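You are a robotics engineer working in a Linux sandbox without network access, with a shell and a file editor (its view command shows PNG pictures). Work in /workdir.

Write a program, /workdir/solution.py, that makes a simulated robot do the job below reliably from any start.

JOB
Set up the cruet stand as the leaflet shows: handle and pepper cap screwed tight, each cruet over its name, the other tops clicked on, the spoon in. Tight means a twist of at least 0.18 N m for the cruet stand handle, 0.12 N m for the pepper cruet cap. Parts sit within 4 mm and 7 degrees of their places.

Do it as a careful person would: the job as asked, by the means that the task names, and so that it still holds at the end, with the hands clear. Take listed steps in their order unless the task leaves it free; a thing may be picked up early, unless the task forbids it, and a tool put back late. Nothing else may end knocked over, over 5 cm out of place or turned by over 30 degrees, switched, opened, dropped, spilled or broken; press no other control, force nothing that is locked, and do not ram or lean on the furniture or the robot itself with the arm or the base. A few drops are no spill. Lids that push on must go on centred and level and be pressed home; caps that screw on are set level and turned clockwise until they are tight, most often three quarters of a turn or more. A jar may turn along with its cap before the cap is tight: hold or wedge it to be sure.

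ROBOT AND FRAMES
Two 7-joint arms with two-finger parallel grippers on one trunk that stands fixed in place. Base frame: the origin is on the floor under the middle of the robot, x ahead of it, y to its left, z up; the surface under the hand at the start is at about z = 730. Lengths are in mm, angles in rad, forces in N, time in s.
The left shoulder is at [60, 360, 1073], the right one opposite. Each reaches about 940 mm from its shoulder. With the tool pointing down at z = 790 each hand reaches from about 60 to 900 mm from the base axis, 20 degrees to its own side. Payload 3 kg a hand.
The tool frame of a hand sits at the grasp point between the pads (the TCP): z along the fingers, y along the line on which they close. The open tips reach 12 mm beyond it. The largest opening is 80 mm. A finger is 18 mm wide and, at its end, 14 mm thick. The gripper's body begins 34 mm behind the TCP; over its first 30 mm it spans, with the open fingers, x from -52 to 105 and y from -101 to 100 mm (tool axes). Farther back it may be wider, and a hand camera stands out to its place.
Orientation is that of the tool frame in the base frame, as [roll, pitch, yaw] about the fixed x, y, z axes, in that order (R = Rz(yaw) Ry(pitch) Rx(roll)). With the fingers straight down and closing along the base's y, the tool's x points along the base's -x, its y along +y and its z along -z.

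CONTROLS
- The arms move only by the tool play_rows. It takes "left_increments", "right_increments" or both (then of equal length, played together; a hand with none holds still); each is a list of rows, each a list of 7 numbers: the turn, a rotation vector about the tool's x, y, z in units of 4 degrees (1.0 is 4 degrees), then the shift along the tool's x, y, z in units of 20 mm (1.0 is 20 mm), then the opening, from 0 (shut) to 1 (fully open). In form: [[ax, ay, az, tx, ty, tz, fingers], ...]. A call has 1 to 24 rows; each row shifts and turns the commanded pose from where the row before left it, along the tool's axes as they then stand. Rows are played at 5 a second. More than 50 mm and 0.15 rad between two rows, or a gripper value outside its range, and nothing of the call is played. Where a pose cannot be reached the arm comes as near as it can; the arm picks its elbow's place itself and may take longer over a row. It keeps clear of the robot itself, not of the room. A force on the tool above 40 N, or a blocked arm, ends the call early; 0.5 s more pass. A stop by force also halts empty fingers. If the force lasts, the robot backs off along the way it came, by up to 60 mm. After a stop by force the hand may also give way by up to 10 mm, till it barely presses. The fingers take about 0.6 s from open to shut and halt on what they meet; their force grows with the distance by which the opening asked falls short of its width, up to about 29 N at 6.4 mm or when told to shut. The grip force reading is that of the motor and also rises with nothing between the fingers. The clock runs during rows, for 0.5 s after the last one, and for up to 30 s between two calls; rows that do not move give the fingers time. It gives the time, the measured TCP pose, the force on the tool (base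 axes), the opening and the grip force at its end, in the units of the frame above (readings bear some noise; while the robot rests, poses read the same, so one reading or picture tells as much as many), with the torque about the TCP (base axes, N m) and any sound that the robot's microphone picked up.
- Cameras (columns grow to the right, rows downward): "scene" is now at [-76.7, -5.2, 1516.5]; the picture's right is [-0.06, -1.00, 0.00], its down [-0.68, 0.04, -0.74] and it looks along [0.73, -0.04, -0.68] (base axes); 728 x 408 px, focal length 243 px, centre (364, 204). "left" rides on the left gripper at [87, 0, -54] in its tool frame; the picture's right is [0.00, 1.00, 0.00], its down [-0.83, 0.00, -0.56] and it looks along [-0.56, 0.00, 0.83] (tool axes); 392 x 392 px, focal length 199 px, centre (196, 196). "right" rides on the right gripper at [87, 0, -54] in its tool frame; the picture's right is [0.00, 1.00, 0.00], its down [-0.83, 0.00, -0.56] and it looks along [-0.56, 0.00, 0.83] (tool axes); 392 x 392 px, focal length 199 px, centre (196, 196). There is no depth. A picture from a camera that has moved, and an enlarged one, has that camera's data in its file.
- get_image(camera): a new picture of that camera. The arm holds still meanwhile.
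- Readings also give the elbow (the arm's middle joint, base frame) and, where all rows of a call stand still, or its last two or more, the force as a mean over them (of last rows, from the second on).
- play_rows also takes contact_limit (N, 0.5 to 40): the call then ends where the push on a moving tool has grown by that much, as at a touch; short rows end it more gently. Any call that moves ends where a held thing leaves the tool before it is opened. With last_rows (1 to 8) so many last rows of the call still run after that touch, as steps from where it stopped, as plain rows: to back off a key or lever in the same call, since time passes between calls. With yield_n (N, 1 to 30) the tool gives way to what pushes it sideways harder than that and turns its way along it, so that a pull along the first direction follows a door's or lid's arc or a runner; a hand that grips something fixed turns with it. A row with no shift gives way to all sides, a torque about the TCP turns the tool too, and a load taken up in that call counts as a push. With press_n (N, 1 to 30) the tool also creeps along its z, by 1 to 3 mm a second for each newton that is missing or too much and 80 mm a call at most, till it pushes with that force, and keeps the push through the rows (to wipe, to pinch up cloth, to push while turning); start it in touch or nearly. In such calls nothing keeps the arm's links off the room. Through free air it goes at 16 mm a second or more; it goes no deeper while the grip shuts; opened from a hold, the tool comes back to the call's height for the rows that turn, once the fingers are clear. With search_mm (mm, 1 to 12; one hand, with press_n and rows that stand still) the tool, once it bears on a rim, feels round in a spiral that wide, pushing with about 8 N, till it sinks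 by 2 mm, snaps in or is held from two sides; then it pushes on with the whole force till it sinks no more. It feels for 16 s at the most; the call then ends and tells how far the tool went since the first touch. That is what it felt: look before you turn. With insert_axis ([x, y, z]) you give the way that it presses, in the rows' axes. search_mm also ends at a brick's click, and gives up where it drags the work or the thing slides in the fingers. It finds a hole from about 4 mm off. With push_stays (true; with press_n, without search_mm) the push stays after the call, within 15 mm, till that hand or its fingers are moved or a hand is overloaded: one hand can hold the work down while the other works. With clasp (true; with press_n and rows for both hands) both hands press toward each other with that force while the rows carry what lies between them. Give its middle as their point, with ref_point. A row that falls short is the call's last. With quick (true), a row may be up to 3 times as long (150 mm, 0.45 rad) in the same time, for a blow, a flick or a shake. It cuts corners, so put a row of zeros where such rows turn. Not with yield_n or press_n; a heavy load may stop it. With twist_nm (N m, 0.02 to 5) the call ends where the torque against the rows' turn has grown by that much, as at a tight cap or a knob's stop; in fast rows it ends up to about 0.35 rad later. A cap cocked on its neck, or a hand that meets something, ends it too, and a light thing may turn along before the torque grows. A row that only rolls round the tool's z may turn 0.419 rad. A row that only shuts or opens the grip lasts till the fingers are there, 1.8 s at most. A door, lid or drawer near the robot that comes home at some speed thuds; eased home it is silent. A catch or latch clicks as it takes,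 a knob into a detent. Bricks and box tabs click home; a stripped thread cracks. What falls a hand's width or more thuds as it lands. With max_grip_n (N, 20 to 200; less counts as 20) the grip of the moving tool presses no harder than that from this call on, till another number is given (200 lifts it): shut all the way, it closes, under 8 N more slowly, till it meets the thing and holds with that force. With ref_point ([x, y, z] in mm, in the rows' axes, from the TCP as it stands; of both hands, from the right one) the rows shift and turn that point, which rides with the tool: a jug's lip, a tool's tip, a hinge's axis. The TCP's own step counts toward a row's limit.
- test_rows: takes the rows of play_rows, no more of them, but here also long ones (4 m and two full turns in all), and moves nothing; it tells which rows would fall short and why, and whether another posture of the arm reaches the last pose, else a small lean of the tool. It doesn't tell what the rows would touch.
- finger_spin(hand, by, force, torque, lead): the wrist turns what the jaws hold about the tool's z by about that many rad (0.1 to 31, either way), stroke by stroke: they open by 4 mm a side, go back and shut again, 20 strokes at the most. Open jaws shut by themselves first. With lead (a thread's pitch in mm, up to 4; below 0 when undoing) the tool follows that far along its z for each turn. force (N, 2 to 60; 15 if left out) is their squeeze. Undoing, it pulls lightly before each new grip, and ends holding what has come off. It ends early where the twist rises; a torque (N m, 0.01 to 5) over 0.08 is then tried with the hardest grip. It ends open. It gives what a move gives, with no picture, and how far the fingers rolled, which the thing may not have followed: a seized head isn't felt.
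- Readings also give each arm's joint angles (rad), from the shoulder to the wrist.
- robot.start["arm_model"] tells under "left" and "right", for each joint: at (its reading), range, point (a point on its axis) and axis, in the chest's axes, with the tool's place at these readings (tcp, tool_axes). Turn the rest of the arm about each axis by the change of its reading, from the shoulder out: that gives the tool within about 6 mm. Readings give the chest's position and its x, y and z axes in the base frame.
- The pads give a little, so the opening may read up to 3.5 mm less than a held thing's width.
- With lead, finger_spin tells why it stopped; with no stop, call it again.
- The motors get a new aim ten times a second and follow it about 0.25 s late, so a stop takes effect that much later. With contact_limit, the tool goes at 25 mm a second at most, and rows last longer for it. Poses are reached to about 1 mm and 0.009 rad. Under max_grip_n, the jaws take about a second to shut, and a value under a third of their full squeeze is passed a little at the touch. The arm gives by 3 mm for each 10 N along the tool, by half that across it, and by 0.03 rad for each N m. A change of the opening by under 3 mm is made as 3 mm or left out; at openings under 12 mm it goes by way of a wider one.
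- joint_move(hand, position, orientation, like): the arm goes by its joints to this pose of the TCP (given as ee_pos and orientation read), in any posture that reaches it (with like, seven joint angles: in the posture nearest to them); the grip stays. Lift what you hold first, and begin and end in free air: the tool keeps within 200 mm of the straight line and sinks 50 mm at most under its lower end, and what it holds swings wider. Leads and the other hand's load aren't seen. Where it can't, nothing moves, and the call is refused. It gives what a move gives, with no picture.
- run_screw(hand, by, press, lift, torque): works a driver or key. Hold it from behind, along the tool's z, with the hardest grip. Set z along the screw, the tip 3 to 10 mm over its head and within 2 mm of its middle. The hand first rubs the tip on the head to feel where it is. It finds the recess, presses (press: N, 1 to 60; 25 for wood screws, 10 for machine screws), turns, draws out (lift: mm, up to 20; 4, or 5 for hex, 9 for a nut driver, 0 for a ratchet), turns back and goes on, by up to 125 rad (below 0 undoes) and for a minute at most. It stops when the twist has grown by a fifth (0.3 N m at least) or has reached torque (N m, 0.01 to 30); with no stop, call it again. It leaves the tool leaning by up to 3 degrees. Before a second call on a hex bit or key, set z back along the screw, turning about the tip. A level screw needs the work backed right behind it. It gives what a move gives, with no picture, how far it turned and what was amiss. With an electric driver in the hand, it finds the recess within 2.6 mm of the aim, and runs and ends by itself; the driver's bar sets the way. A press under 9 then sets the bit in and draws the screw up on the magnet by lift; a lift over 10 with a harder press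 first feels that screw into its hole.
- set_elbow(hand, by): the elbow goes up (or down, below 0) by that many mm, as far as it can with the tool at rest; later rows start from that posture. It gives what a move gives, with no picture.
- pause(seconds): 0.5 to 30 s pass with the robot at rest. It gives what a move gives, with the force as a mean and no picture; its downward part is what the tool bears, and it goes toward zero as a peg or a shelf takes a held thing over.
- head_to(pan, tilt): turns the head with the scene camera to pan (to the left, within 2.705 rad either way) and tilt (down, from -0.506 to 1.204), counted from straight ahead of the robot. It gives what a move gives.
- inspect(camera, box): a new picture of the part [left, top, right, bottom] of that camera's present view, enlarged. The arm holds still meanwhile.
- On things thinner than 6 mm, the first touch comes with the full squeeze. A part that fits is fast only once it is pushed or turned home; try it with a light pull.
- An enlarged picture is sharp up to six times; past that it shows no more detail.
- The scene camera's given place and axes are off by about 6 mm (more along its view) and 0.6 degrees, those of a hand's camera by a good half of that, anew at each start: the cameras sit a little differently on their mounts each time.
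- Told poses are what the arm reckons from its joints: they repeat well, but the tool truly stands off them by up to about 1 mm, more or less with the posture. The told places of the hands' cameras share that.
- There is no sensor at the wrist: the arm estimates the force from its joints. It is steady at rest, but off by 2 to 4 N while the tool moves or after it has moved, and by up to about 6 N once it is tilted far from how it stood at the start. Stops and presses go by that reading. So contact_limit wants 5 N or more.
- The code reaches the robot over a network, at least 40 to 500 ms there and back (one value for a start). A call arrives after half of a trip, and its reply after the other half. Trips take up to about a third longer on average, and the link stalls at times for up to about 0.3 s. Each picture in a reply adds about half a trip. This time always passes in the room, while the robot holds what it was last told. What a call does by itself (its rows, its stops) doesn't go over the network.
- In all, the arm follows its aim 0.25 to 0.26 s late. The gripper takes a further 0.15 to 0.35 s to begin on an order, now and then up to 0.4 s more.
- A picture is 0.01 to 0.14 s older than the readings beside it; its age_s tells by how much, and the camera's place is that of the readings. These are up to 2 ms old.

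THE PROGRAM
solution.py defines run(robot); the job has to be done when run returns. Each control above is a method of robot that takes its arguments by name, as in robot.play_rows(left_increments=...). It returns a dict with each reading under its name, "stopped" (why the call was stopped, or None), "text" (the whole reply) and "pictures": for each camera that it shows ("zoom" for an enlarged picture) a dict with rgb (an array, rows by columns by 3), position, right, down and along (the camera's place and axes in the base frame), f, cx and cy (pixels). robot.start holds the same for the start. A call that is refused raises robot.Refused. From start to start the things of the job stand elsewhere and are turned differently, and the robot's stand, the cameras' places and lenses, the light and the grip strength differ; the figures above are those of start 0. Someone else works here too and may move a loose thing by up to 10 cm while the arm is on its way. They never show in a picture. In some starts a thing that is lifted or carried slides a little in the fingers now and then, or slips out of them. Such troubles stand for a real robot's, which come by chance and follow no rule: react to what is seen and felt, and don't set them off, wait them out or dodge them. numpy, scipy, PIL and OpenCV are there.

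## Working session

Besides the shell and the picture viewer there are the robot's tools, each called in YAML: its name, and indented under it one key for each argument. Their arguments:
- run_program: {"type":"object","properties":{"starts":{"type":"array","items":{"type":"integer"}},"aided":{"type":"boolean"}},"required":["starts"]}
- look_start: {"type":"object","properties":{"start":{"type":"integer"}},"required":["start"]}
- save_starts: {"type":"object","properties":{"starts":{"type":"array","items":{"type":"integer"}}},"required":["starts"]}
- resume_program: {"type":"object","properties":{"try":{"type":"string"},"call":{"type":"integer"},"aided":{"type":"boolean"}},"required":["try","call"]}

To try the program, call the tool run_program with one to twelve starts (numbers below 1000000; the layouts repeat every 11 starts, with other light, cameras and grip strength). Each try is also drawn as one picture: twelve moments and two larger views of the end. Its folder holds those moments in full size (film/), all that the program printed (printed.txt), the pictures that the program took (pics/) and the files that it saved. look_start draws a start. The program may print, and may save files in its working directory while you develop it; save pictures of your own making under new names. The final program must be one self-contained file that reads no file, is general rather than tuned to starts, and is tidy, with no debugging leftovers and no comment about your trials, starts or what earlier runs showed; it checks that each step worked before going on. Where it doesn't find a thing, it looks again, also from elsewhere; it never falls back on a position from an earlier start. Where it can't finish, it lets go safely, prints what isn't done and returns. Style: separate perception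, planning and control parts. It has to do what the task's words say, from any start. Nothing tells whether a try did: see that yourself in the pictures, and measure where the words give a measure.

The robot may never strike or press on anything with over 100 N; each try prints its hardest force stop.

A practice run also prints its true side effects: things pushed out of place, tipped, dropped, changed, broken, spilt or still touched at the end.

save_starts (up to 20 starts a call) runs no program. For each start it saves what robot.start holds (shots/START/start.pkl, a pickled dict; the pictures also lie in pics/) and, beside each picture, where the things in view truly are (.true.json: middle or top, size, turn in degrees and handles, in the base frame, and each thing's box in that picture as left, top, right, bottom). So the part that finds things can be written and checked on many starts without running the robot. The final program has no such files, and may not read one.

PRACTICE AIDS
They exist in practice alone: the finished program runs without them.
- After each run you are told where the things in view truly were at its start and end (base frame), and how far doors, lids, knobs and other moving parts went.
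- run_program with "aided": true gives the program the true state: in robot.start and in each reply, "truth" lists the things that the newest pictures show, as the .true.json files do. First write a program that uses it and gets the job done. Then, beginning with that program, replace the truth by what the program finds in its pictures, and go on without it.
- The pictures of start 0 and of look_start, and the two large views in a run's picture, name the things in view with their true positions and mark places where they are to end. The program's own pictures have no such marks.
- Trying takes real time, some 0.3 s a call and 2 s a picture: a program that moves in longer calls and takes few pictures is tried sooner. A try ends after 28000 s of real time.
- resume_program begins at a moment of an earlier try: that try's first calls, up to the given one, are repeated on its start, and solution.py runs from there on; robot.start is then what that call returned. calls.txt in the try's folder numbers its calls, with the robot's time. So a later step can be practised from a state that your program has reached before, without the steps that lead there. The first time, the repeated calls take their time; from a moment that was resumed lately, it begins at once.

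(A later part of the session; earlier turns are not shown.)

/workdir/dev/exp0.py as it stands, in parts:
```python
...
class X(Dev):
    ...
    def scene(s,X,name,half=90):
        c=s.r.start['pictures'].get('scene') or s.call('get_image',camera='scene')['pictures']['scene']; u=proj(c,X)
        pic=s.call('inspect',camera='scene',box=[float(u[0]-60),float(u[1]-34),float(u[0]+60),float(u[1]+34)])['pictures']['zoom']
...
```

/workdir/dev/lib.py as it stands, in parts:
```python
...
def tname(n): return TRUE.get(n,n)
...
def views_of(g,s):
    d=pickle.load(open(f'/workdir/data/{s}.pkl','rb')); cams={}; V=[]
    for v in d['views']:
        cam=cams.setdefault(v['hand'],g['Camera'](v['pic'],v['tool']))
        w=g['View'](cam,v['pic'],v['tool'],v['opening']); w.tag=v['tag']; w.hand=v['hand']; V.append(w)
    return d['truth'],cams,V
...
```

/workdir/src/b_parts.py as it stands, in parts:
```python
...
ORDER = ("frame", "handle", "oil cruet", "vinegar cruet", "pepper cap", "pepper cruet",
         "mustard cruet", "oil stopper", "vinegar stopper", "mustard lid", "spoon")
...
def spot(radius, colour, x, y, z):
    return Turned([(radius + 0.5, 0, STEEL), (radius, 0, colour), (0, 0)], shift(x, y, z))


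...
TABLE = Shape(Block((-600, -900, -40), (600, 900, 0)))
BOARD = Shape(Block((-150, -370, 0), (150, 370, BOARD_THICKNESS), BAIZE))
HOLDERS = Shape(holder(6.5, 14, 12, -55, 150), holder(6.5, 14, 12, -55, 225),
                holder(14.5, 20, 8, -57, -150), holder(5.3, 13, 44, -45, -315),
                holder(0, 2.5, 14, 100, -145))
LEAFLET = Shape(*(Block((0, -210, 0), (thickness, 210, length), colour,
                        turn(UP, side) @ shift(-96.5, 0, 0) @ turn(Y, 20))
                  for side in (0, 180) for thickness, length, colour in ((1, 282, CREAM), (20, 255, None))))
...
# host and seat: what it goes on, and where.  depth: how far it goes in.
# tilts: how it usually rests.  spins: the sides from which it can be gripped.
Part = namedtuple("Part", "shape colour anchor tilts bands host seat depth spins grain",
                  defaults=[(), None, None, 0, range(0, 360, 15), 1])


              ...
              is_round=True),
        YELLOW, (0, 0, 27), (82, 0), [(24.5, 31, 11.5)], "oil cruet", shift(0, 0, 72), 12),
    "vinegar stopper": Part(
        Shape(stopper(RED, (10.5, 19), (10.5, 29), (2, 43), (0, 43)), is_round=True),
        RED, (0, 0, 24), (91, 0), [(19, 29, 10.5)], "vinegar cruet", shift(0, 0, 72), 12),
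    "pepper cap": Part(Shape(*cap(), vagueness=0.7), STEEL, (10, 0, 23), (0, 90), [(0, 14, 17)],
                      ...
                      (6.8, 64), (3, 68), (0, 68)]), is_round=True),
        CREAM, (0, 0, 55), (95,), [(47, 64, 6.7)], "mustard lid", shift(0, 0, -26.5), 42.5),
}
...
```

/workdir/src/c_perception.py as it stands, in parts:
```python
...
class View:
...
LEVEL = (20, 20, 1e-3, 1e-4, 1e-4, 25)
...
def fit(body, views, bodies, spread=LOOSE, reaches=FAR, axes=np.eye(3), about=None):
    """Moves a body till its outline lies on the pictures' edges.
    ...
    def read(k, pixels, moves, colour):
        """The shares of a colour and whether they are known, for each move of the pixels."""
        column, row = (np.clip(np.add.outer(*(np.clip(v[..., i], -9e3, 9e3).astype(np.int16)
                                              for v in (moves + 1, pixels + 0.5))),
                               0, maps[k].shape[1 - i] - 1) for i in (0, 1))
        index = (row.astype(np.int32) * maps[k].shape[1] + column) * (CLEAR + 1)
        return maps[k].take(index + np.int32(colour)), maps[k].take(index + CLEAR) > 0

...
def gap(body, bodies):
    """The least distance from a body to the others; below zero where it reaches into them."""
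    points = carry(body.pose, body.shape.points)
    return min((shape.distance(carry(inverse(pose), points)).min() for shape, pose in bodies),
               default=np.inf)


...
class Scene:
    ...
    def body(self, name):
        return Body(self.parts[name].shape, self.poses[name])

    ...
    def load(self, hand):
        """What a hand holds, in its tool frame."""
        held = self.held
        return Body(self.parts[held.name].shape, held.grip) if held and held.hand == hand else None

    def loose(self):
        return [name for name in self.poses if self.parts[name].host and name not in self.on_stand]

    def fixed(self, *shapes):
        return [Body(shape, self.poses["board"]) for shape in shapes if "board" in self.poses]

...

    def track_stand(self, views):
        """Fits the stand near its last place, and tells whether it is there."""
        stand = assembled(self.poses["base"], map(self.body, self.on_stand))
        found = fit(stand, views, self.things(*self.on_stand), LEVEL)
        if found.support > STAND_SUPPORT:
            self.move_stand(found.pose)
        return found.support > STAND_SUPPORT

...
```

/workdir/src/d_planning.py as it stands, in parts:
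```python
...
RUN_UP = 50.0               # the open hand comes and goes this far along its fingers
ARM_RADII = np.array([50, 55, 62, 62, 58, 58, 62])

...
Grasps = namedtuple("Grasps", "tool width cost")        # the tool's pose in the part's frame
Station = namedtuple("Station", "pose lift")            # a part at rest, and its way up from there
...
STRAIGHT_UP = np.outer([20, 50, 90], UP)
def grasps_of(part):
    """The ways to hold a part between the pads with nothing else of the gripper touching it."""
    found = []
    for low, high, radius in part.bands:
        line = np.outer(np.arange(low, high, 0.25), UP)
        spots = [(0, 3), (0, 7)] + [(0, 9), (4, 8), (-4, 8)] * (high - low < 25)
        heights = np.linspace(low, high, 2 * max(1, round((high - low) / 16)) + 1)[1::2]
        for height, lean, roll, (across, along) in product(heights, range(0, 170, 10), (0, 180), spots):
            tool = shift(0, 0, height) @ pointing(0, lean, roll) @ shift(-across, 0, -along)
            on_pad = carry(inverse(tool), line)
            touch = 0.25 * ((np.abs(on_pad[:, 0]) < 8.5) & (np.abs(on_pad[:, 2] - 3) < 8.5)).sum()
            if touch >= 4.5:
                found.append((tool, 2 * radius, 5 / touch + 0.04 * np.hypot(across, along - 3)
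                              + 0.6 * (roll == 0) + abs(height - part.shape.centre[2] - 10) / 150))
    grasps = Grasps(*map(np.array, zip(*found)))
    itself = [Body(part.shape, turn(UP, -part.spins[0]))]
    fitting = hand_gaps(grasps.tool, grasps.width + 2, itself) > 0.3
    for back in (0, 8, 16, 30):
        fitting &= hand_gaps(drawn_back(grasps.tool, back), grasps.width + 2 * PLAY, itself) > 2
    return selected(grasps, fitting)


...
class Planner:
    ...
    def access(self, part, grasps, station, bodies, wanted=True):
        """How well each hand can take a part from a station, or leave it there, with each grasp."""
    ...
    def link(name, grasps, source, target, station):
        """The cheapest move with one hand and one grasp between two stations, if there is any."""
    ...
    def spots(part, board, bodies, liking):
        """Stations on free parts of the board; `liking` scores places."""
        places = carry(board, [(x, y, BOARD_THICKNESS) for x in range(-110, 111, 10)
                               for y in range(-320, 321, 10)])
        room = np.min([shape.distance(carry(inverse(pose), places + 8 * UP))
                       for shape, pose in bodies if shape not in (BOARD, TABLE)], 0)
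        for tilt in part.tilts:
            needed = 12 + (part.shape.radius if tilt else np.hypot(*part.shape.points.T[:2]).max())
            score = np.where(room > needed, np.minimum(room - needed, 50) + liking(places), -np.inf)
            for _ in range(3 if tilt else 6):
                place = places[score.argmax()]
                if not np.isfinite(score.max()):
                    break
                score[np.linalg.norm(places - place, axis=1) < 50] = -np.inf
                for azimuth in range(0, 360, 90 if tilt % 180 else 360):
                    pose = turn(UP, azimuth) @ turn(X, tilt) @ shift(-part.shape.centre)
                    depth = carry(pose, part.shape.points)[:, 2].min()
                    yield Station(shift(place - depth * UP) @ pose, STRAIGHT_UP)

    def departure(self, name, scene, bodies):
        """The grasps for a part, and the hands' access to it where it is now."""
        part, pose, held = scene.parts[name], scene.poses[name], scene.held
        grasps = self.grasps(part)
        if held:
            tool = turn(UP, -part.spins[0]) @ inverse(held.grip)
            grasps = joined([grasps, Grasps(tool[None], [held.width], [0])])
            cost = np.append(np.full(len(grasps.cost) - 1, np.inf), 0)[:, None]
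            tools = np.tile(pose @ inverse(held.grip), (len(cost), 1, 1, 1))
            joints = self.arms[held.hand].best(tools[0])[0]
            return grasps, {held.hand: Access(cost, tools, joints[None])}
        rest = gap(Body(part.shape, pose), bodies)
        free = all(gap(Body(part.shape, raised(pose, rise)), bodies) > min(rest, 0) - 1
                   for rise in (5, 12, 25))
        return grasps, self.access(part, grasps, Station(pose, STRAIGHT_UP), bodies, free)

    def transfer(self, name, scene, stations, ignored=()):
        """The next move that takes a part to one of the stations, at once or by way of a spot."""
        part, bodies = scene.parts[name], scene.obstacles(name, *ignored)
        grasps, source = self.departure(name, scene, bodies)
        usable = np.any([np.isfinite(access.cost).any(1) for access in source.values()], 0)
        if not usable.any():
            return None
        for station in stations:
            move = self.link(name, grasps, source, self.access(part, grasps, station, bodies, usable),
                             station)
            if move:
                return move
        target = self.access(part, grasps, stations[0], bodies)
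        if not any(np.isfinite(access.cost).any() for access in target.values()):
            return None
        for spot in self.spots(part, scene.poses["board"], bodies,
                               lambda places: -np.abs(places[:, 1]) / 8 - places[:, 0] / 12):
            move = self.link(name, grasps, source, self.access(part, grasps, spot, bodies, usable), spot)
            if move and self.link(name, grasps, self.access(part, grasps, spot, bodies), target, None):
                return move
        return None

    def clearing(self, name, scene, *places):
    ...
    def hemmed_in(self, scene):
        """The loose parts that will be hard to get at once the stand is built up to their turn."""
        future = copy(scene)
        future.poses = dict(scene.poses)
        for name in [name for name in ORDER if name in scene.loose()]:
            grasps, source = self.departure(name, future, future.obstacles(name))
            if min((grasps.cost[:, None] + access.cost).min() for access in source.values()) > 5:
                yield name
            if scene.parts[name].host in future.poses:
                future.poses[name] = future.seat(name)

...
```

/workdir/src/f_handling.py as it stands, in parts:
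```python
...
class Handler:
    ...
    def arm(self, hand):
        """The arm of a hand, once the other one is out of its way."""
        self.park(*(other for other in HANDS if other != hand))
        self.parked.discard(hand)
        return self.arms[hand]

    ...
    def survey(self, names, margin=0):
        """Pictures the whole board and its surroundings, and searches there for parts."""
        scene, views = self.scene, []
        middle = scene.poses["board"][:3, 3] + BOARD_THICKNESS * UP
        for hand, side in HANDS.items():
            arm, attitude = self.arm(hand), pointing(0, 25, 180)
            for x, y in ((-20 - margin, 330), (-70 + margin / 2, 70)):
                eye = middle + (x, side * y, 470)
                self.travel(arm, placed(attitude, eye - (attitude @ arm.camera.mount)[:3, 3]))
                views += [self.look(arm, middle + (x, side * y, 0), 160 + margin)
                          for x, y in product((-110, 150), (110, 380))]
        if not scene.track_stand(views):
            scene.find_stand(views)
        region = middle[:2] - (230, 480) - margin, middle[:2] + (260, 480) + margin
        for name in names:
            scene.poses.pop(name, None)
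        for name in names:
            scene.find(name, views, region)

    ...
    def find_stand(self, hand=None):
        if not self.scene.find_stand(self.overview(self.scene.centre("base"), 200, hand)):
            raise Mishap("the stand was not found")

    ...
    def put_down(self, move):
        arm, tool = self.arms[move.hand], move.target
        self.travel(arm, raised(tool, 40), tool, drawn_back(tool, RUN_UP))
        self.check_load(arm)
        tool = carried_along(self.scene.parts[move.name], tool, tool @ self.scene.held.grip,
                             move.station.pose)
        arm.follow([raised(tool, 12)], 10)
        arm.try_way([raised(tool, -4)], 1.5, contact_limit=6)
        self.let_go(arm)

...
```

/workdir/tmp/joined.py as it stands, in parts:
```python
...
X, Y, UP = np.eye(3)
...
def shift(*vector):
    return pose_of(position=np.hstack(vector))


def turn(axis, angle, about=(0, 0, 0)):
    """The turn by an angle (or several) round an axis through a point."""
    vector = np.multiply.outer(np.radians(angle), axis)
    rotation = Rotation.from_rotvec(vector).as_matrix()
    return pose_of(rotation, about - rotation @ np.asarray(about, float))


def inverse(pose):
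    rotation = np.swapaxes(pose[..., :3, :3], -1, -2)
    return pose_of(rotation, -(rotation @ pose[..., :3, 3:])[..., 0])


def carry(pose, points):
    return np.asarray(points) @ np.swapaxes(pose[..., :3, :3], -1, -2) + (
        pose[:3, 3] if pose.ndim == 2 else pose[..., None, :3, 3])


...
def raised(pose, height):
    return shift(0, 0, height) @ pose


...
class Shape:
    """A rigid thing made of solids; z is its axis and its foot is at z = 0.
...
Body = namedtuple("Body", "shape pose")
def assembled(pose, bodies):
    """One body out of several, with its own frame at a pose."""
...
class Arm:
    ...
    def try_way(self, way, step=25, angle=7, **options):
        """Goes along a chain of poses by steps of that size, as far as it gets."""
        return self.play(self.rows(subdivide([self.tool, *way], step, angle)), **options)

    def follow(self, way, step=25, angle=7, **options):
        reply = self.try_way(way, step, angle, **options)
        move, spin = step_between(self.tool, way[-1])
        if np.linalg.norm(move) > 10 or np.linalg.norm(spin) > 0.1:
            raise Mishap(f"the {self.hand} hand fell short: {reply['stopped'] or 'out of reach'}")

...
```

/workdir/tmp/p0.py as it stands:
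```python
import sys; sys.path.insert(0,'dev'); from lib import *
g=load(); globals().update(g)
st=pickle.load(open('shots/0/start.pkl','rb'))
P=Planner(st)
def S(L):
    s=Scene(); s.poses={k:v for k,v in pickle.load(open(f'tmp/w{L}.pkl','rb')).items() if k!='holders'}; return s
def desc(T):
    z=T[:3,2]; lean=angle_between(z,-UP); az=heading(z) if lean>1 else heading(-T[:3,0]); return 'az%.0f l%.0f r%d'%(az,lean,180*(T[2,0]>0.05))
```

View /workdir/tmp/a.png

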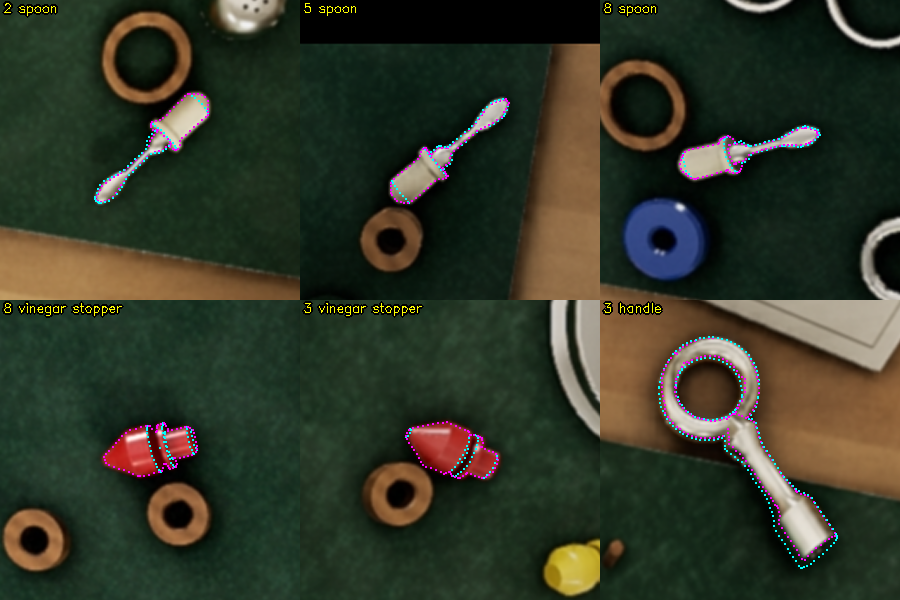

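```bash
cd /workdir && python - <<'EOF'
p='src/b_parts.py'; s=open(p).read()
s=s.replace('''# tilts: how it usually rests.  spins: the sides from which it can be gripped.
Part = namedtuple("Part", "shape colour anchor tilts bands host seat depth spins grain",
                  defaults=[(), None, None, 0, range(0, 360, 15), 1])''','''# tilts: how it usually rests.  spins: the sides from which it can be gripped.
# length: for a grip from end to end.  grain: how coarse the search for it may be.
Part = namedtuple("Part", "shape colour anchor tilts bands host seat depth spins length grain",
                  defaults=[(), None, None, 0, range(0, 360, 15), 0, 1])''')
s=s.replace('''[(24.5, 31, 11.5)], "oil cruet", shift(0, 0, 72), 12),''','''[(24.5, 31, 11.5), (1.7, 9, 6.15)], "oil cruet",
        shift(0, 0, 72), 12, length=37),''')
s=s.replace('''[(19, 29, 10.5)], "vinegar cruet", shift(0, 0, 72), 12),''','''[(19, 29, 10.5), (1.7, 9, 6.15)], "vinegar cruet",
        shift(0, 0, 72), 12, length=43),''')
s=s.replace('''[(47, 64, 6.7)], "mustard lid", shift''','''[(47, 64, 6.7), (17, 33, 2.2), (4, 11, 4.2)], "mustard lid",
        shift''')
open(p,'w').write(s)
p='src/d_planning.py'; s=open(p).read()
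s=s.replace('''    grasps = Grasps(*map(np.array, zip(*found)))
''','''    for roll, along in product((0, 180), (3, 7)) if part.length else ():
        found.append((shift(0, 0, part.length / 2) @ turn(X, 90) @ turn(Y, 90) @ turn(UP, roll)
                      @ shift(0, 0, -along), part.length, 1.5))
    grasps = Grasps(*map(np.array, zip(*found)))
''')
s=s.replace('''        rest = gap(Body(part.shape, pose), bodies)
        free = all(gap(Body(part.shape, raised(pose, rise)), bodies) > min(rest, 0) - 1
                   for rise in (5, 12, 25))
''','''        others = [body for body in bodies if body.shape not in (BOARD, TABLE, HOLDERS, LEAFLET)]
        rest = gap(Body(part.shape, pose), others)
        free = all(gap(Body(part.shape, raised(pose, rise)), others) > min(rest, 0) - 1.5
                   for rise in (5, 12, 25))
''')
s=s.replace('''            move = self.link(name, grasps, source, self.access(part, grasps, spot, bodies, usable), spot)
            if move and self.link(name, grasps, self.access(part, grasps, spot, bodies), target, None):
                return move
''','''            move = self.link(name, grasps, source, self.access(part, grasps, spot, bodies, usable), spot)
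            rest = Station(raised(spot.pose, -SPOT_DROP), spot.lift)
            if move and self.link(name, grasps, self.access(part, grasps, rest, bodies), target, None):
                return move
''')
s=s.replace("yield Station(shift(place - depth * UP) @ pose, STRAIGHT_UP)","yield Station(shift(place + (SPOT_DROP - depth) * UP) @ pose, STRAIGHT_UP)")
s=s.replace('''ARM_RADII =''','''SPOT_DROP = 3.0             # a thing may be let go this far above the board
ARM_RADII =''')
s=s.replace('''        future.poses = dict(scene.poses)
        for name in [name for name in ORDER if name in scene.loose()]:
''','''        future.poses = {name: pose for name, pose in scene.poses.items() if name != "pepper cap"}
        for name in [name for name in ORDER if name in future.loose()]:
''')
open(p,'w').write(s)
p='src/f_handling.py'; s=open(p).read()
s=s.replace('''        arm.follow([raised(tool, 12)], 10)
        arm.try_way([raised(tool, -4)], 1.5, contact_limit=6)''','''        arm.follow([raised(tool, 8)], 10)
        arm.try_way([raised(tool, -SPOT_DROP - 5)], 1.5, contact_limit=6)''')
s=s.replace('''        if not scene.track_stand(views):
            scene.find_stand(views)
''','''        scene.refit_board(views)
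        if not scene.track_stand(views):
            scene.find_stand(views)
''')
open(p,'w').write(s)
p='src/c_perception.py'; s=open(p).read()
s=s.replace('''    def track_stand(self''','''    def refit_board(self, views):
        board = self.poses["board"]
        self.poses["board"] = fit(assembled(board, self.fixed(BOARD, HOLDERS)), views, [], LEVEL).pose

    def track_stand(self''')
open(p,'w').write(s)
EOF
cat > tmp/t11.py <<'EOF'
exec(open('tmp/p0.py').read())
cals=pickle.load(open('tmp/cals.pkl','rb'))
for L in (0,2,3,4,5,6,7,8,9,10):
    s=S(L); T,cams,V=views_of(g,L)
    for h in cams: cams[h].error,cams[h].gain,_=cals[L][h]
    V=[v for v in V if v.tag=='survey']; old=s.poses['board']; s.refit_board(V); b=s.poses['board']; o=''
    for sol in HOLDERS.solids:
        f=fit(Body(Shape(sol),b),V,[],LEVEL); c=sol.place[:3,3]; o+=' %s'%(carry(inverse(b)@f.pose,c)-c)[:2].round(1)
    print(L,(b-old)[:2,3].round(1),(b[:2,3]-T[tname('board')]['centre'][:2]).round(1),o)
    w=pickle.load(open(f'tmp/w{L}.pkl','rb')); w['board']=w['holders']=b; pickle.dump(w,open(f'tmp/w{L}.pkl','wb'))
EOF
export OMP_NUM_THREADS=1 OPENBLAS_NUM_THREADS=1; python tmp/t11.py
```

```text
0 [0.5 0.2] [0.5 0.5]  [-4.9  0.3] [-5.1 -4.6] [-3.1 -0.2] [ 2.2 -2. ] [ 0.4 -0.1]
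2 [ 0.6 -0.3] [-0.   0.3]  [-5.7  0.9] [-5.5 -3.9] [-3.1 -0.8] [ 1.9 -1.7] [ 0.3 -0.9]
3 [ 0.  -0.2] [0.7 0. ]  [-5.2  0.2] [-5.2 -4.2] [-3.3 -0.6] [ 1.6 -2.7] [ 0.2 -0.4]
4 [ 0.1 -0.2] [ 0.4 -0.6]  [-5.4 -0.6] [-5.2 -5.2] [-3.2  0.1] [ 0.2 -4.5] [0.4 0.7]
5 [ 0.1 -0.3] [-0.8  0.3]  [-5.5  1.5] [-5.3 -3. ] [-3.2 -1. ] [3.  0.9] [ 0.4 -1.1]
6 [ 0.1 -0.1] [-0.1 -0.5]  [-5.3  0. ] [-5.1 -4.6] [-2.9 -0.2] [ 2.1 -0.7] [ 0.7 -0.3]
7 [ 0.1 -0. ] [ 0.1 -0.6]  [-5.1 -0.3] [-5.2 -5. ] [-3.  -0.2] [2.9 3.2] [0.3 0.1]
8 [0.  0.1] [ 0.4 -0.6]  [-5.1 -0.1] [-5.2 -4.8] [-3.1 -0.1] [ 2.5 -1. ] [ 0.1 -0.2]
9 [0.2 0.5] [-0.1 -0.1]  [-4.9 -0.2] [-4.9 -5.1] [-1.9  0.5] [3.1 0.8] [0.1 0.8]
10 [0.2 0.2] [-0.1  0.3]  [-5.5 -0.5] [-5.3 -4.9] [-2.8  0.4] [ 1.8 -1.7] [1.8 0.2]
```

```bash
cd /workdir && ls && wc -l src/* dev/* && cat src/a_geometry.py src/b_parts.py
```

```text
data
dev
mont.py
pics
runs
shots
solution.py
src
start0
tmp
   347 src/a_geometry.py
   138 src/b_parts.py
   456 src/c_perception.py
   385 src/d_planning.py
   142 src/e_control.py
   271 src/f_handling.py
   121 src/g_job.py
    60 dev/base0.py
     9 dev/build.py
    30 dev/exp0.py
    52 dev/kin0.py
    66 dev/kin_old.py
     4 dev/lg.sh
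    45 dev/lib.py
    46 dev/meas.py
    84 dev/tail.py
  2256 total
"""Sets up a cruet stand with two arms and their hand cameras.

The program has five parts: geometry and the shapes of the things, perception
(outlines of those shapes fitted to pictures), planning (grasps, put-down spots
and ways that keep clear of everything), control (the robot's calls) and the job
itself.  Lengths are in mm, angles in degrees unless a name says otherwise, and
poses are 4 x 4 matrices in the base frame.
"""
from collections import namedtuple
from copy import copy
from functools import partial
from itertools import compress, islice, product

import cv2
import numpy as np
from scipy.spatial.transform import Rotation

# =============================================================================
# Geometry
# =============================================================================

X, Y, UP = np.eye(3)


def unit(v):
    v = np.asarray(v, float)
    return v / (np.linalg.norm(v, axis=-1, keepdims=True) + 1e-12)


def dot(a, b):
    return (a * b).sum(-1)


def pose_of(rotation=np.eye(3), position=(0, 0, 0)):
    rotation, position = np.asarray(rotation), np.asarray(position)
    pose = np.zeros(np.broadcast_shapes(rotation.shape[:-2], position.shape[:-1]) + (4, 4))
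    pose[..., :3, :3], pose[..., :3, 3], pose[..., 3, 3] = rotation, position, 1
    return pose


def shift(*vector):
    return pose_of(position=np.hstack(vector))


def turn(axis, angle, about=(0, 0, 0)):
    """The turn by an angle (or several) round an axis through a point."""
    vector = np.multiply.outer(np.radians(angle), axis)
    rotation = Rotation.from_rotvec(vector).as_matrix()
    return pose_of(rotation, about - rotation @ np.asarray(about, float))


def inverse(pose):
    rotation = np.swapaxes(pose[..., :3, :3], -1, -2)
    return pose_of(rotation, -(rotation @ pose[..., :3, 3:])[..., 0])


def carry(pose, points):
    return np.asarray(points) @ np.swapaxes(pose[..., :3, :3], -1, -2) + (
        pose[:3, 3] if pose.ndim == 2 else pose[..., None, :3, 3])


def aligning(a, b):
    """The shortest turn that takes direction a to direction b."""
    axis = np.cross(a, b)
    return turn(unit(axis) if np.linalg.norm(axis) > 1e-6 else X, angle_between(a, b))


def angle_between(a, b):
    return np.degrees(np.arccos(np.clip(dot(unit(a), unit(b)), -1, 1)))


def heading(vector):
    return np.degrees(np.arctan2(vector[..., 1], vector[..., 0]))


def wrap(angle, period=360.0):
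    return (angle + period / 2) % period - period / 2


def step_between(a, b):
    """The shift (base axes) and the rotation vector (a's axes, rad) from pose a to pose b."""
    return b[:3, 3] - a[:3, 3], Rotation.from_matrix(a[:3, :3].T @ b[:3, :3]).as_rotvec()


def subdivide(poses, length, angle):
    """Poses along a chain of straight pieces, at most that far apart, without the first."""
    chain = []
    for a, b in zip(poses, poses[1:]):
        move, spin = step_between(a, b)
        count = int(np.ceil(max(np.linalg.norm(move) / length,
                                np.degrees(np.linalg.norm(spin)) / angle, 1e-6)))
        parts = np.arange(1, count + 1)[:, None] / count
        chain.extend(pose_of(a[:3, :3] @ Rotation.from_rotvec(parts * spin).as_matrix(),
                             a[:3, 3] + parts * move))
    return np.array(chain)


def raised(pose, height):
    return shift(0, 0, height) @ pose


def drawn_back(tool, length):
    return tool @ shift(0, 0, -length)


def pointing(azimuth, lean, roll=0):
    """A tool whose fingers lean from straight down toward an azimuth.

    With roll 0 the camera is on the low, near side; with roll 180 on the high, far side.
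    """
    return turn(UP, azimuth) @ turn(Y, 180 - np.asarray(lean)) @ turn(UP, roll)


def placed(pose, position):
    return pose_of(pose[..., :3, :3], position)


# =============================================================================
# Shapes
# =============================================================================

YELLOW, RED, BLACK, CREAM, BLUE, STEEL, WOOD, BAIZE, CLEAR = range(9)

# Where two faces meet: point, direction, both normals, the way across, both colours, length.
Seams = namedtuple("Seams", "point tangent normal_a normal_b across colour_a colour_b length")
# What a camera sees of the seams: `inside` is the colour on the side that `outward` leaves.
Outline = namedtuple("Outline", "point outward inside length")


def joined(records):
    return type(records[0])(*map(np.concatenate, zip(*records)))


def selected(record, which):
    return type(record)(*(field[which] for field in record))


class Turned:
    """A round solid, from its profile: (radius, height, colour of the next stretch) points."""

    CELL, RIM = 0.25, 4.0

    def __init__(self, profile, place=np.eye(4)):
        self.place = place
        self.corners = np.array([p[:2] for p in profile], float)
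        self.colours = []
        for p in profile[:-1]:
            self.colours.append(p[2] if len(p) > 2 else self.colours[-1])
        self.opaque = any(colour != CLEAR for colour in self.colours)
        self.low = np.array([0, self.corners[:, 1].min() - self.RIM])
        self.high = self.corners.max(0) + self.RIM
        cells = np.stack(np.meshgrid(*(np.arange(a, b + 1, self.CELL)
                                       for a, b in zip(self.low, self.high)), indexing="ij"), -1)
        nearest, inside = np.inf, False
        for a, b in zip(self.corners, np.roll(self.corners, -1, 0)):
            if a[0] or b[0]:
                along = np.clip((cells - a) @ (b - a) / (dot(b - a, b - a) + 1e-9), 0, 1)
                nearest = np.minimum(nearest, np.linalg.norm(
                    cells - a - along[..., None] * (b - a), axis=-1))
            if a[1] != b[1]:
                crossing = a[0] + (cells[..., 1] - a[1]) * (b[0] - a[0]) / (b[1] - a[1])
                inside = inside ^ (((a[1] > cells[..., 1]) != (b[1] > cells[..., 1]))
                                   & (cells[..., 0] < crossing))
        self.table = np.where(inside, -nearest, nearest).astype(np.float32)

    def distance(self, points):
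        flat = np.stack([np.hypot(points[..., 0], points[..., 1]), points[..., 2]], -1)
        near = np.clip(flat, self.low, self.high)
        cell = ((near - self.low) / self.CELL + 0.5).astype(int)
        value, beyond = self.table[cell[..., 0], cell[..., 1]], np.linalg.norm(flat - near, axis=-1)
        return np.where(beyond > 0, np.hypot(value, beyond), value)

    @staticmethod
    def spun(flat, angles):
        return np.stack([flat[0] * np.cos(angles), flat[0] * np.sin(angles),
                         np.full_like(angles, flat[1])], -1)

    def stations(self, spacing):
        """Points along the profile, with the number of their stretch and their length."""
        for i, (a, b) in enumerate(zip(self.corners, self.corners[1:])):
            count = int(np.ceil(np.linalg.norm(b - a) / spacing))
            for k in range(count):
                yield a + (b - a) * (k + 0.5) / count, i, np.linalg.norm(b - a) / count

    def surface(self, spacing):
        rings = [*self.corners, *(flat for flat, _, length in self.stations(spacing)
                                  if length > spacing / 2)]
        return np.concatenate([
            self.spun(flat, np.linspace(0, 2 * np.pi, 1 + int(6.3 * flat[0] / spacing), False))
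            for flat in rings])

    def seams(self):
        runs = unit(np.diff(self.corners, axis=0))
        normals = runs[:, ::-1] * [1, -1]
        closed = np.allclose(self.corners[0], self.corners[-1])
        found = []

        def add(flat, angles, a, b, spread, length):
            same = np.ones(len(angles))
            along, around = self.spun(runs[a] + runs[b], angles), self.spun(X, angles + np.pi / 2)
            tangent, across = (unit(along), around) if spread else (around, along)
            found.append(Seams(
                self.spun(flat, angles), tangent, self.spun(normals[a], angles - spread),
                self.spun(normals[b], angles + spread), across,
                same.astype(int) * self.colours[a], same.astype(int) * self.colours[b],
                same * length))

        for i in range(0 if closed else 1, len(runs)):
            radius = self.corners[i, 0]
            angles = np.linspace(0, 2 * np.pi, int(np.clip(3 * radius, 8, 90)), False)
            add(self.corners[i], angles, i - 1, i, 0, 2 * np.pi * radius / len(angles))
        angles = np.linspace(0, 2 * np.pi, 48, False)
        for flat, i, length in self.stations(2.5):
            if abs(runs[i, 1]) > 0.05:
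                add(flat, angles, i, i, np.pi / 48, length)
        return joined(found)


class Block:
    """A box between two corners; without a colour it takes up room but is not seen."""

    def __init__(self, low, high, colour=None, place=np.eye(4)):
        self.place = place @ shift(np.add(low, high) / 2)
        self.half, self.colour = np.abs(np.subtract(high, low)) / 2, colour
        self.opaque = colour is not None

    def distance(self, points):
        out = np.abs(points) - self.half
        return np.linalg.norm(np.maximum(out, 0), axis=-1) + np.minimum(out.max(-1), 0)

    def surface(self, spacing):
        spacing = max(spacing, self.half.max() / 20)
        grid = np.stack(np.meshgrid(*(np.linspace(-h, h, 2 + int(2 * h / spacing))
                                      for h in self.half)), -1).reshape(-1, 3)
        return grid[self.distance(grid) > -1e-6]

    def seams(self):
        found = []
        for along in range(3):
            tangent, a, b = np.roll(np.eye(3), -along, 0)
            count = int(np.clip(self.half[along], 1, 60))
            stations = (np.arange(count)[:, None] + 0.5) / count * 2 - 1
            for side_a, side_b in ((a, b), (a, -b), (-a, b), (-a, -b)):
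                same = np.ones((count, 1))
                found.append(Seams(
                    (stations * tangent + side_a + side_b) * self.half, same * tangent,
                    same * side_a, same * side_b, same * (side_b - side_a),
                    *[np.full(count, self.colour if self.opaque else CLEAR)] * 2,
                    np.full(count, 2 * self.half[along] / count * self.opaque)))
        return joined(found)


class Shape:
    """A rigid thing made of solids; z is its axis and its foot is at z = 0.

    Its vagueness is how much thinner or thicker it may look: polished steel fades at its sides.
    """

    def __init__(self, *solids, is_round=False, vagueness=0.1):
        self.solids, self.is_round, self.vagueness = solids, is_round, vagueness
        self.frames = [inverse(solid.place) for solid in solids]
        self.points = np.concatenate([carry(s.place, s.surface(3.5)) for s in solids])
        self.centre = (self.points.min(0) + self.points.max(0)) / 2 * (UP if is_round else 1)
        self.radius = np.linalg.norm(self.points - self.centre, axis=1).max()
        self.corners = np.array(list(product(*zip(self.points.min(0), self.points.max(0)))))
        seams = []
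        for solid in solids:
            own, rotation = solid.seams(), solid.place[:3, :3].T
            seams.append(Seams(carry(solid.place, own.point),
                               *(vector @ rotation for vector in own[1:5]), *own[5:]))
        self.seams = joined(seams)
        self.known_outlines = {}

    def distance(self, points, opaque_only=False):
        return np.min([solid.distance(carry(frame, points))
                       for solid, frame in zip(self.solids, self.frames)
                       if solid.opaque or not opaque_only], 0)

    def blocks(self, origins, rays, limit=np.inf, margin=-0.3):
        """Which of the rays come within a margin of the opaque part of the shape."""
        offset = self.centre - origins
        along = dot(offset, rays)
        chord = (self.radius + margin) ** 2 - dot(offset, offset) + along ** 2
        half = np.sqrt(np.maximum(chord, 0))
        reach, end = np.maximum(along - half, 1.5), np.minimum(along + half, limit)
        origins, hit = origins + 0 * rays, np.zeros(len(rays), bool)
        live = np.flatnonzero((chord > 0) & (reach < end))
        while len(live):
            gap = self.distance(origins[live] + reach[live, None] * rays[live], True) - margin
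            hit[live[gap < 0]] = True
            reach[live] += np.maximum(gap, 1.5)
            live = live[~hit[live] & (reach[live] < end[live])]
        return hit

    def outline(self, eye, up):
        """The silhouettes and colour borders seen from a point, all in the shape's own frame.

        Steel that mirrors what lies below it has no colour of its own.
        """
        s, ray, sides = self.seams, unit(eye - self.seams.point), []
        for normal, colour in ((s.normal_a, s.colour_a), (s.normal_b, s.colour_b)):
            facing = dot(ray, normal)
            dark = (colour == STEEL) & (2 * facing * (normal @ up) - ray @ up < -0.45)
            sides += [facing > 0, np.where(dark, CLEAR, colour)]
        front_a, colour_a, front_b, colour_b = sides
        rim = front_a != front_b
        first = np.where(rim, front_a, colour_a < colour_b)
        border = front_a & front_b & (colour_a != colour_b)
        crease = front_a & front_b & (dot(s.normal_a, s.normal_b) < 0.75) & (s.colour_a < STEEL)
        keep = (rim | border | crease) & (s.length > 0)
        inside = np.where(rim | border, np.where(first, colour_a, colour_b), CLEAR)[keep]
        s, rim, first, ray = selected(s, keep), rim[keep], first[keep], ray[keep]
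        normal = np.cross(s.tangent, ray)
        away = np.where(rim, dot(normal, s.normal_a + s.normal_b),
                        dot(normal, s.across) * np.where(first, 1, -1))
        lines = Outline(s.point, unit(normal) * np.sign(away)[:, None], inside,
                        s.length * np.linalg.norm(normal, axis=1))
        hidden = self.blocks(lines.point, ray)
        hidden |= rim & self.blocks(lines.point + 0.8 * lines.outward, -ray)
        return selected(lines, ~hidden)

    def rough_outline(self, direction, up, count=56):
        """Evenly spread points of the coloured outline from afar; kept for the next time."""
        spin = turn(UP, heading(direction) * self.is_round)[:3, :3]
        key = tuple(np.round(direction @ spin * 5)), tuple(np.round(up @ spin * 2))
        if key not in self.known_outlines:
            lines = self.outline(self.centre + 2000 * unit(key[0]), unit(key[1]))
            total = np.cumsum(lines.length * np.where(lines.inside == CLEAR, 0.001, 1))
            marks = (np.arange(count) + 0.5) / count * total[-1]
            self.known_outlines[key] = selected(lines, np.searchsorted(total, marks))
        point, outward, colour, _ = self.known_outlines[key]
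        return point @ spin.T, outward @ spin.T, colour


Body = namedtuple("Body", "shape pose")


def assembled(pose, bodies):
    """One body out of several, with its own frame at a pose."""
    solids = []
    for body in bodies:
        for solid in map(copy, body.shape.solids):
            solid.place = inverse(pose) @ body.pose @ solid.place
            solids.append(solid)
    return Body(Shape(*solids), pose)




# =============================================================================
# The things of the job, and the gripper
# =============================================================================

PITCH = 28.28           # each name lies this far from the post, along and across the base
PLATE = 14.0            # height of the base's plate
BOARD_THICKNESS = 12.0
TABLE_HEIGHT = 730.0    # roughly; the pictures tell it exactly
ORDER = ("frame", "handle", "oil cruet", "vinegar cruet", "pepper cap", "pepper cruet",
         "mustard cruet", "oil stopper", "vinegar stopper", "mustard lid", "spoon")
NAMES = {"oil cruet": (YELLOW, 1, 1), "pepper cruet": (BLACK, 1, -1),
         "mustard cruet": (CREAM, -1, 1), "vinegar cruet": (RED, -1, -1)}


def spot(radius, colour, x, y, z):
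    return Turned([(radius + 0.5, 0, STEEL), (radius, 0, colour), (0, 0)], shift(x, y, z))


def cruet(colour, level, *glass):
    filling = Turned([(0, 3, colour), (level, 3), (level, 40, CLEAR), (19.1, 40, colour),
                      (19.1, 50, CLEAR), (level, 50, colour), (0, 50)])
    return filling, Turned([(0, 0, CLEAR), (17.5, 0), (19, 1.5), (19, 52), *glass])


def stopper(colour, *head):
    return Turned([(0, 0, colour), (4.5, 0), (6.15, 1.7), (6.15, 12), (10, 12), (10, 14.5),
                   (5, 15.5), *head])


def cap(z=0.0):
    holes = [(0, 0)] + [(5.5 * np.cos(a), 5.5 * np.sin(a)) for a in np.arange(6) * np.pi / 3]
    return (Turned([(0, 12, STEEL), (14, 12), (14, 0), (17, 0), (17, 14), (15.5, 19.5),
                    (12, 23.5), (8, 26), (0, 26)], shift(0, 0, z)),
            *(spot(1.2, BLACK, x, y, z + 26) for x, y in holes))


def holder(inner, outer, height, x, y):
    return Turned([(inner, 0, WOOD), (outer, 0), (outer, height), (inner, height), (inner, 0)],
                  shift(x, y, BOARD_THICKNESS))


BOTTLE_NECK = (10.5, 68), (10.5, 84), (7.7, 84), (6.5, 82.5), (6.5, 68), (0, 68)
PEPPER = cruet(BLACK, 17, (13.5, 58), (13.5, 70), (0, 70))
RING = [(19.7, 0, STEEL), (23.5, 0), (23.5, 9), (20.7, 9), (19.7, 8), (19.7, 0)]
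BOW = [(19.4 + 3.8 * np.cos(a), 3.8 * np.sin(a), STEEL) for a in np.linspace(0, 2 * np.pi, 13)]

BASE = Shape(
    Turned([(0, 0, STEEL), (74, 0), (74, 6), (69, PLATE), (12, PLATE), (7.5, 22), (7.5, 38),
            (9, 45), (0, 45)]),
    Block((-5.5, -5.5, 45), (5.5, 5.5, 65), STEEL),
    Turned([(0, 65, STEEL), (3, 65), (3, 80), (0, 80)]),
    *(spot(17.85, colour, i * PITCH, j * PITCH, PLATE + 0.3) for colour, i, j in NAMES.values()))
TABLE = Shape(Block((-600, -900, -40), (600, 900, 0)))
BOARD = Shape(Block((-150, -370, 0), (150, 370, BOARD_THICKNESS), BAIZE))
HOLDERS = Shape(holder(6.5, 14, 12, -55, 150), holder(6.5, 14, 12, -55, 225),
                holder(14.5, 20, 8, -57, -150), holder(5.3, 13, 44, -45, -315),
                holder(0, 2.5, 14, 100, -145))
LEAFLET = Shape(*(Block((0, -210, 0), (thickness, 210, length), colour,
                        turn(UP, side) @ shift(-96.5, 0, 0) @ turn(Y, 20))
                  for side in (0, 180) for thickness, length, colour in ((1, 282, CREAM), (20, 255, None))))

# anchor: a point deep in the part's colour.  bands: (from, to, radius) where it may be gripped.
# host and seat: what it goes on, and where.  depth: how far it goes in.
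# tilts: how it usually rests.  spins: the sides from which it can be gripped.
# length: for a grip from end to end.  grain: how coarse the search for it may be.
Part = namedtuple("Part", "shape colour anchor tilts bands host seat depth spins length grain",
                  defaults=[(), None, None, 0, range(0, 360, 15), 0, 1])


def on_name(name, shape, anchor, *bands):
    colour, i, j = NAMES[name]
    return Part(Shape(*shape, is_round=True), colour, anchor, (0, 90), bands, "base",
                shift(i * PITCH, j * PITCH, PLATE), 40)


PARTS = {
    "board": Part(BOARD, BAIZE, (0, 0, 0), (0,), grain=7),
    "leaflet": Part(LEAFLET, CREAM, (-96.5, 0, 0), (0,), grain=6),
    "base": Part(BASE, YELLOW, (PITCH + 10, PITCH, PLATE), (0,)),
    "frame": Part(
        Shape(*(Block((5.8, -10.3, 0), (10.3, 10.3, 21), STEEL, turn(UP, 90 * k)) for k in range(4)),
              *(Turned(RING, shift(i * PITCH, j * PITCH, 0)) for _, i, j in NAMES.values()),
              vagueness=0.4),
        STEEL, (0, 8, 20), (0,), [(12, 21, 10.3)], "base", shift(0, 0, 45), 35, (0, 90, 180, 270)),
    "handle": Part(
        Shape(Turned([(0, 0, STEEL), (9, 0), (9, 22), (6.2, 28), (4.9, 36), (4.9, 55), (7.5, 66),
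                      (3, 75), (0, 75)]),
              Turned(BOW, shift(0, 0, 92) @ turn(X, 90)), vagueness=0.5),
        STEEL, (0, 0, 12), (92,), [(1, 22, 9), (34, 56, 4.9)], "base",
        shift(0, 0, 68) @ turn(UP, 125), 12, (90, 270)),
    "oil cruet": on_name("oil cruet", cruet(YELLOW, 16.5, *BOTTLE_NECK), (0, 0, 40),
                         (2, 52, 19.1), (68, 84, 10.5)),
    "vinegar cruet": on_name("vinegar cruet", cruet(RED, 16.5, *BOTTLE_NECK), (0, 0, 40),
                             (2, 52, 19.1), (68, 84, 10.5)),
    "pepper cruet": on_name("pepper cruet", PEPPER, (0, 0, 40), (2, 52, 19.1), (58, 70, 13.5)),
    "mustard cruet": on_name(
        "mustard cruet", [Turned([(0, 0, CREAM), (17.5, 0), (19, 1.5), (19, 64), (15.5, 64),
                                  (14.5, 63, CLEAR), (14.5, 5), (0, 5)])], (17, 0, 60), (2, 64, 19)),
    "oil stopper": Part(
        Shape(stopper(YELLOW, (8.7, 18.5), (11.5, 24.5), (11.5, 31), (6, 37), (0, 37)),
              is_round=True),
        YELLOW, (0, 0, 27), (82, 0), [(24.5, 31, 11.5), (1.7, 9, 6.15)], "oil cruet",
        shift(0, 0, 72), 12, length=37),
    "vinegar stopper": Part(
        Shape(stopper(RED, (10.5, 19), (10.5, 29), (2, 43), (0, 43)), is_round=True),
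        RED, (0, 0, 24), (91, 0), [(19, 29, 10.5), (1.7, 9, 6.15)], "vinegar cruet",
        shift(0, 0, 72), 12, length=43),
    "pepper cap": Part(Shape(*cap(), vagueness=0.7), STEEL, (10, 0, 23), (0, 90), [(0, 14, 17)],
                       "pepper cruet", shift(0, 0, 60), 10),
    "mustard lid": Part(
        Shape(Turned([(5.2, 0, BLUE), (13, 0), (14, 1), (14, 5), (19, 5), (19, 14), (17, 16),
                      (7, 16), (5.2, 14.2), (5.2, 0)]), is_round=True),
        BLUE, (12, 0, 10), (0, 90, 180), [(5, 14, 19)], "mustard cruet", shift(0, 0, 59), 5),
    "spoon": Part(
        Shape(Turned([(0, 0, STEEL), (1.5, 0), (4.2, 5), (4.2, 10), (1.7, 18), (1.7, 34),
                      (4.8, 37), (4.8, 42.5, CREAM), (8.5, 42.5), (8.5, 44.5), (6.4, 47),
                      (6.8, 64), (3, 68), (0, 68)]), is_round=True),
        CREAM, (0, 0, 55), (95,), [(47, 64, 6.7), (17, 33, 2.2), (4, 11, 4.2)], "mustard lid",
        shift(0, 0, -26.5), 42.5),
}
CAPPED = PARTS["pepper cruet"]._replace(shape=Shape(*PEPPER, *cap(60), is_round=True),
                                        bands=[(2, 52, 19.1), (60, 74, 17)])

# In the tool frame; the finger is the one on the +y side, with its pad at y = 0.
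FINGER = Shape(Block((-9, 0, -6), (9, 14, 12), BLACK), Block((-10, 0.5, -14), (10, 20, -6), BLACK),
               Block((-10.5, 1, -34), (10.5, 27, -14), BLACK))
PALM = Shape(Block((-21, -101, -70), (21, 101, -34), CREAM), Block((-32, -101, -107), (32, 101, -70)),
             Block((-52, -17, -77), (0, 17, -43)), Block((70, -20, -80), (105, 20, -45)),
             Block((0, -10, -100), (80, 10, -70)), Block((-44, -90, -165), (44, 90, -107)))


def gripper_bodies(tool, opening):
    return [Body(PALM, tool), *(Body(FINGER, tool @ turn(UP, side) @ shift(0, opening / 2, 0))
                                for side in (0, 180))]
```

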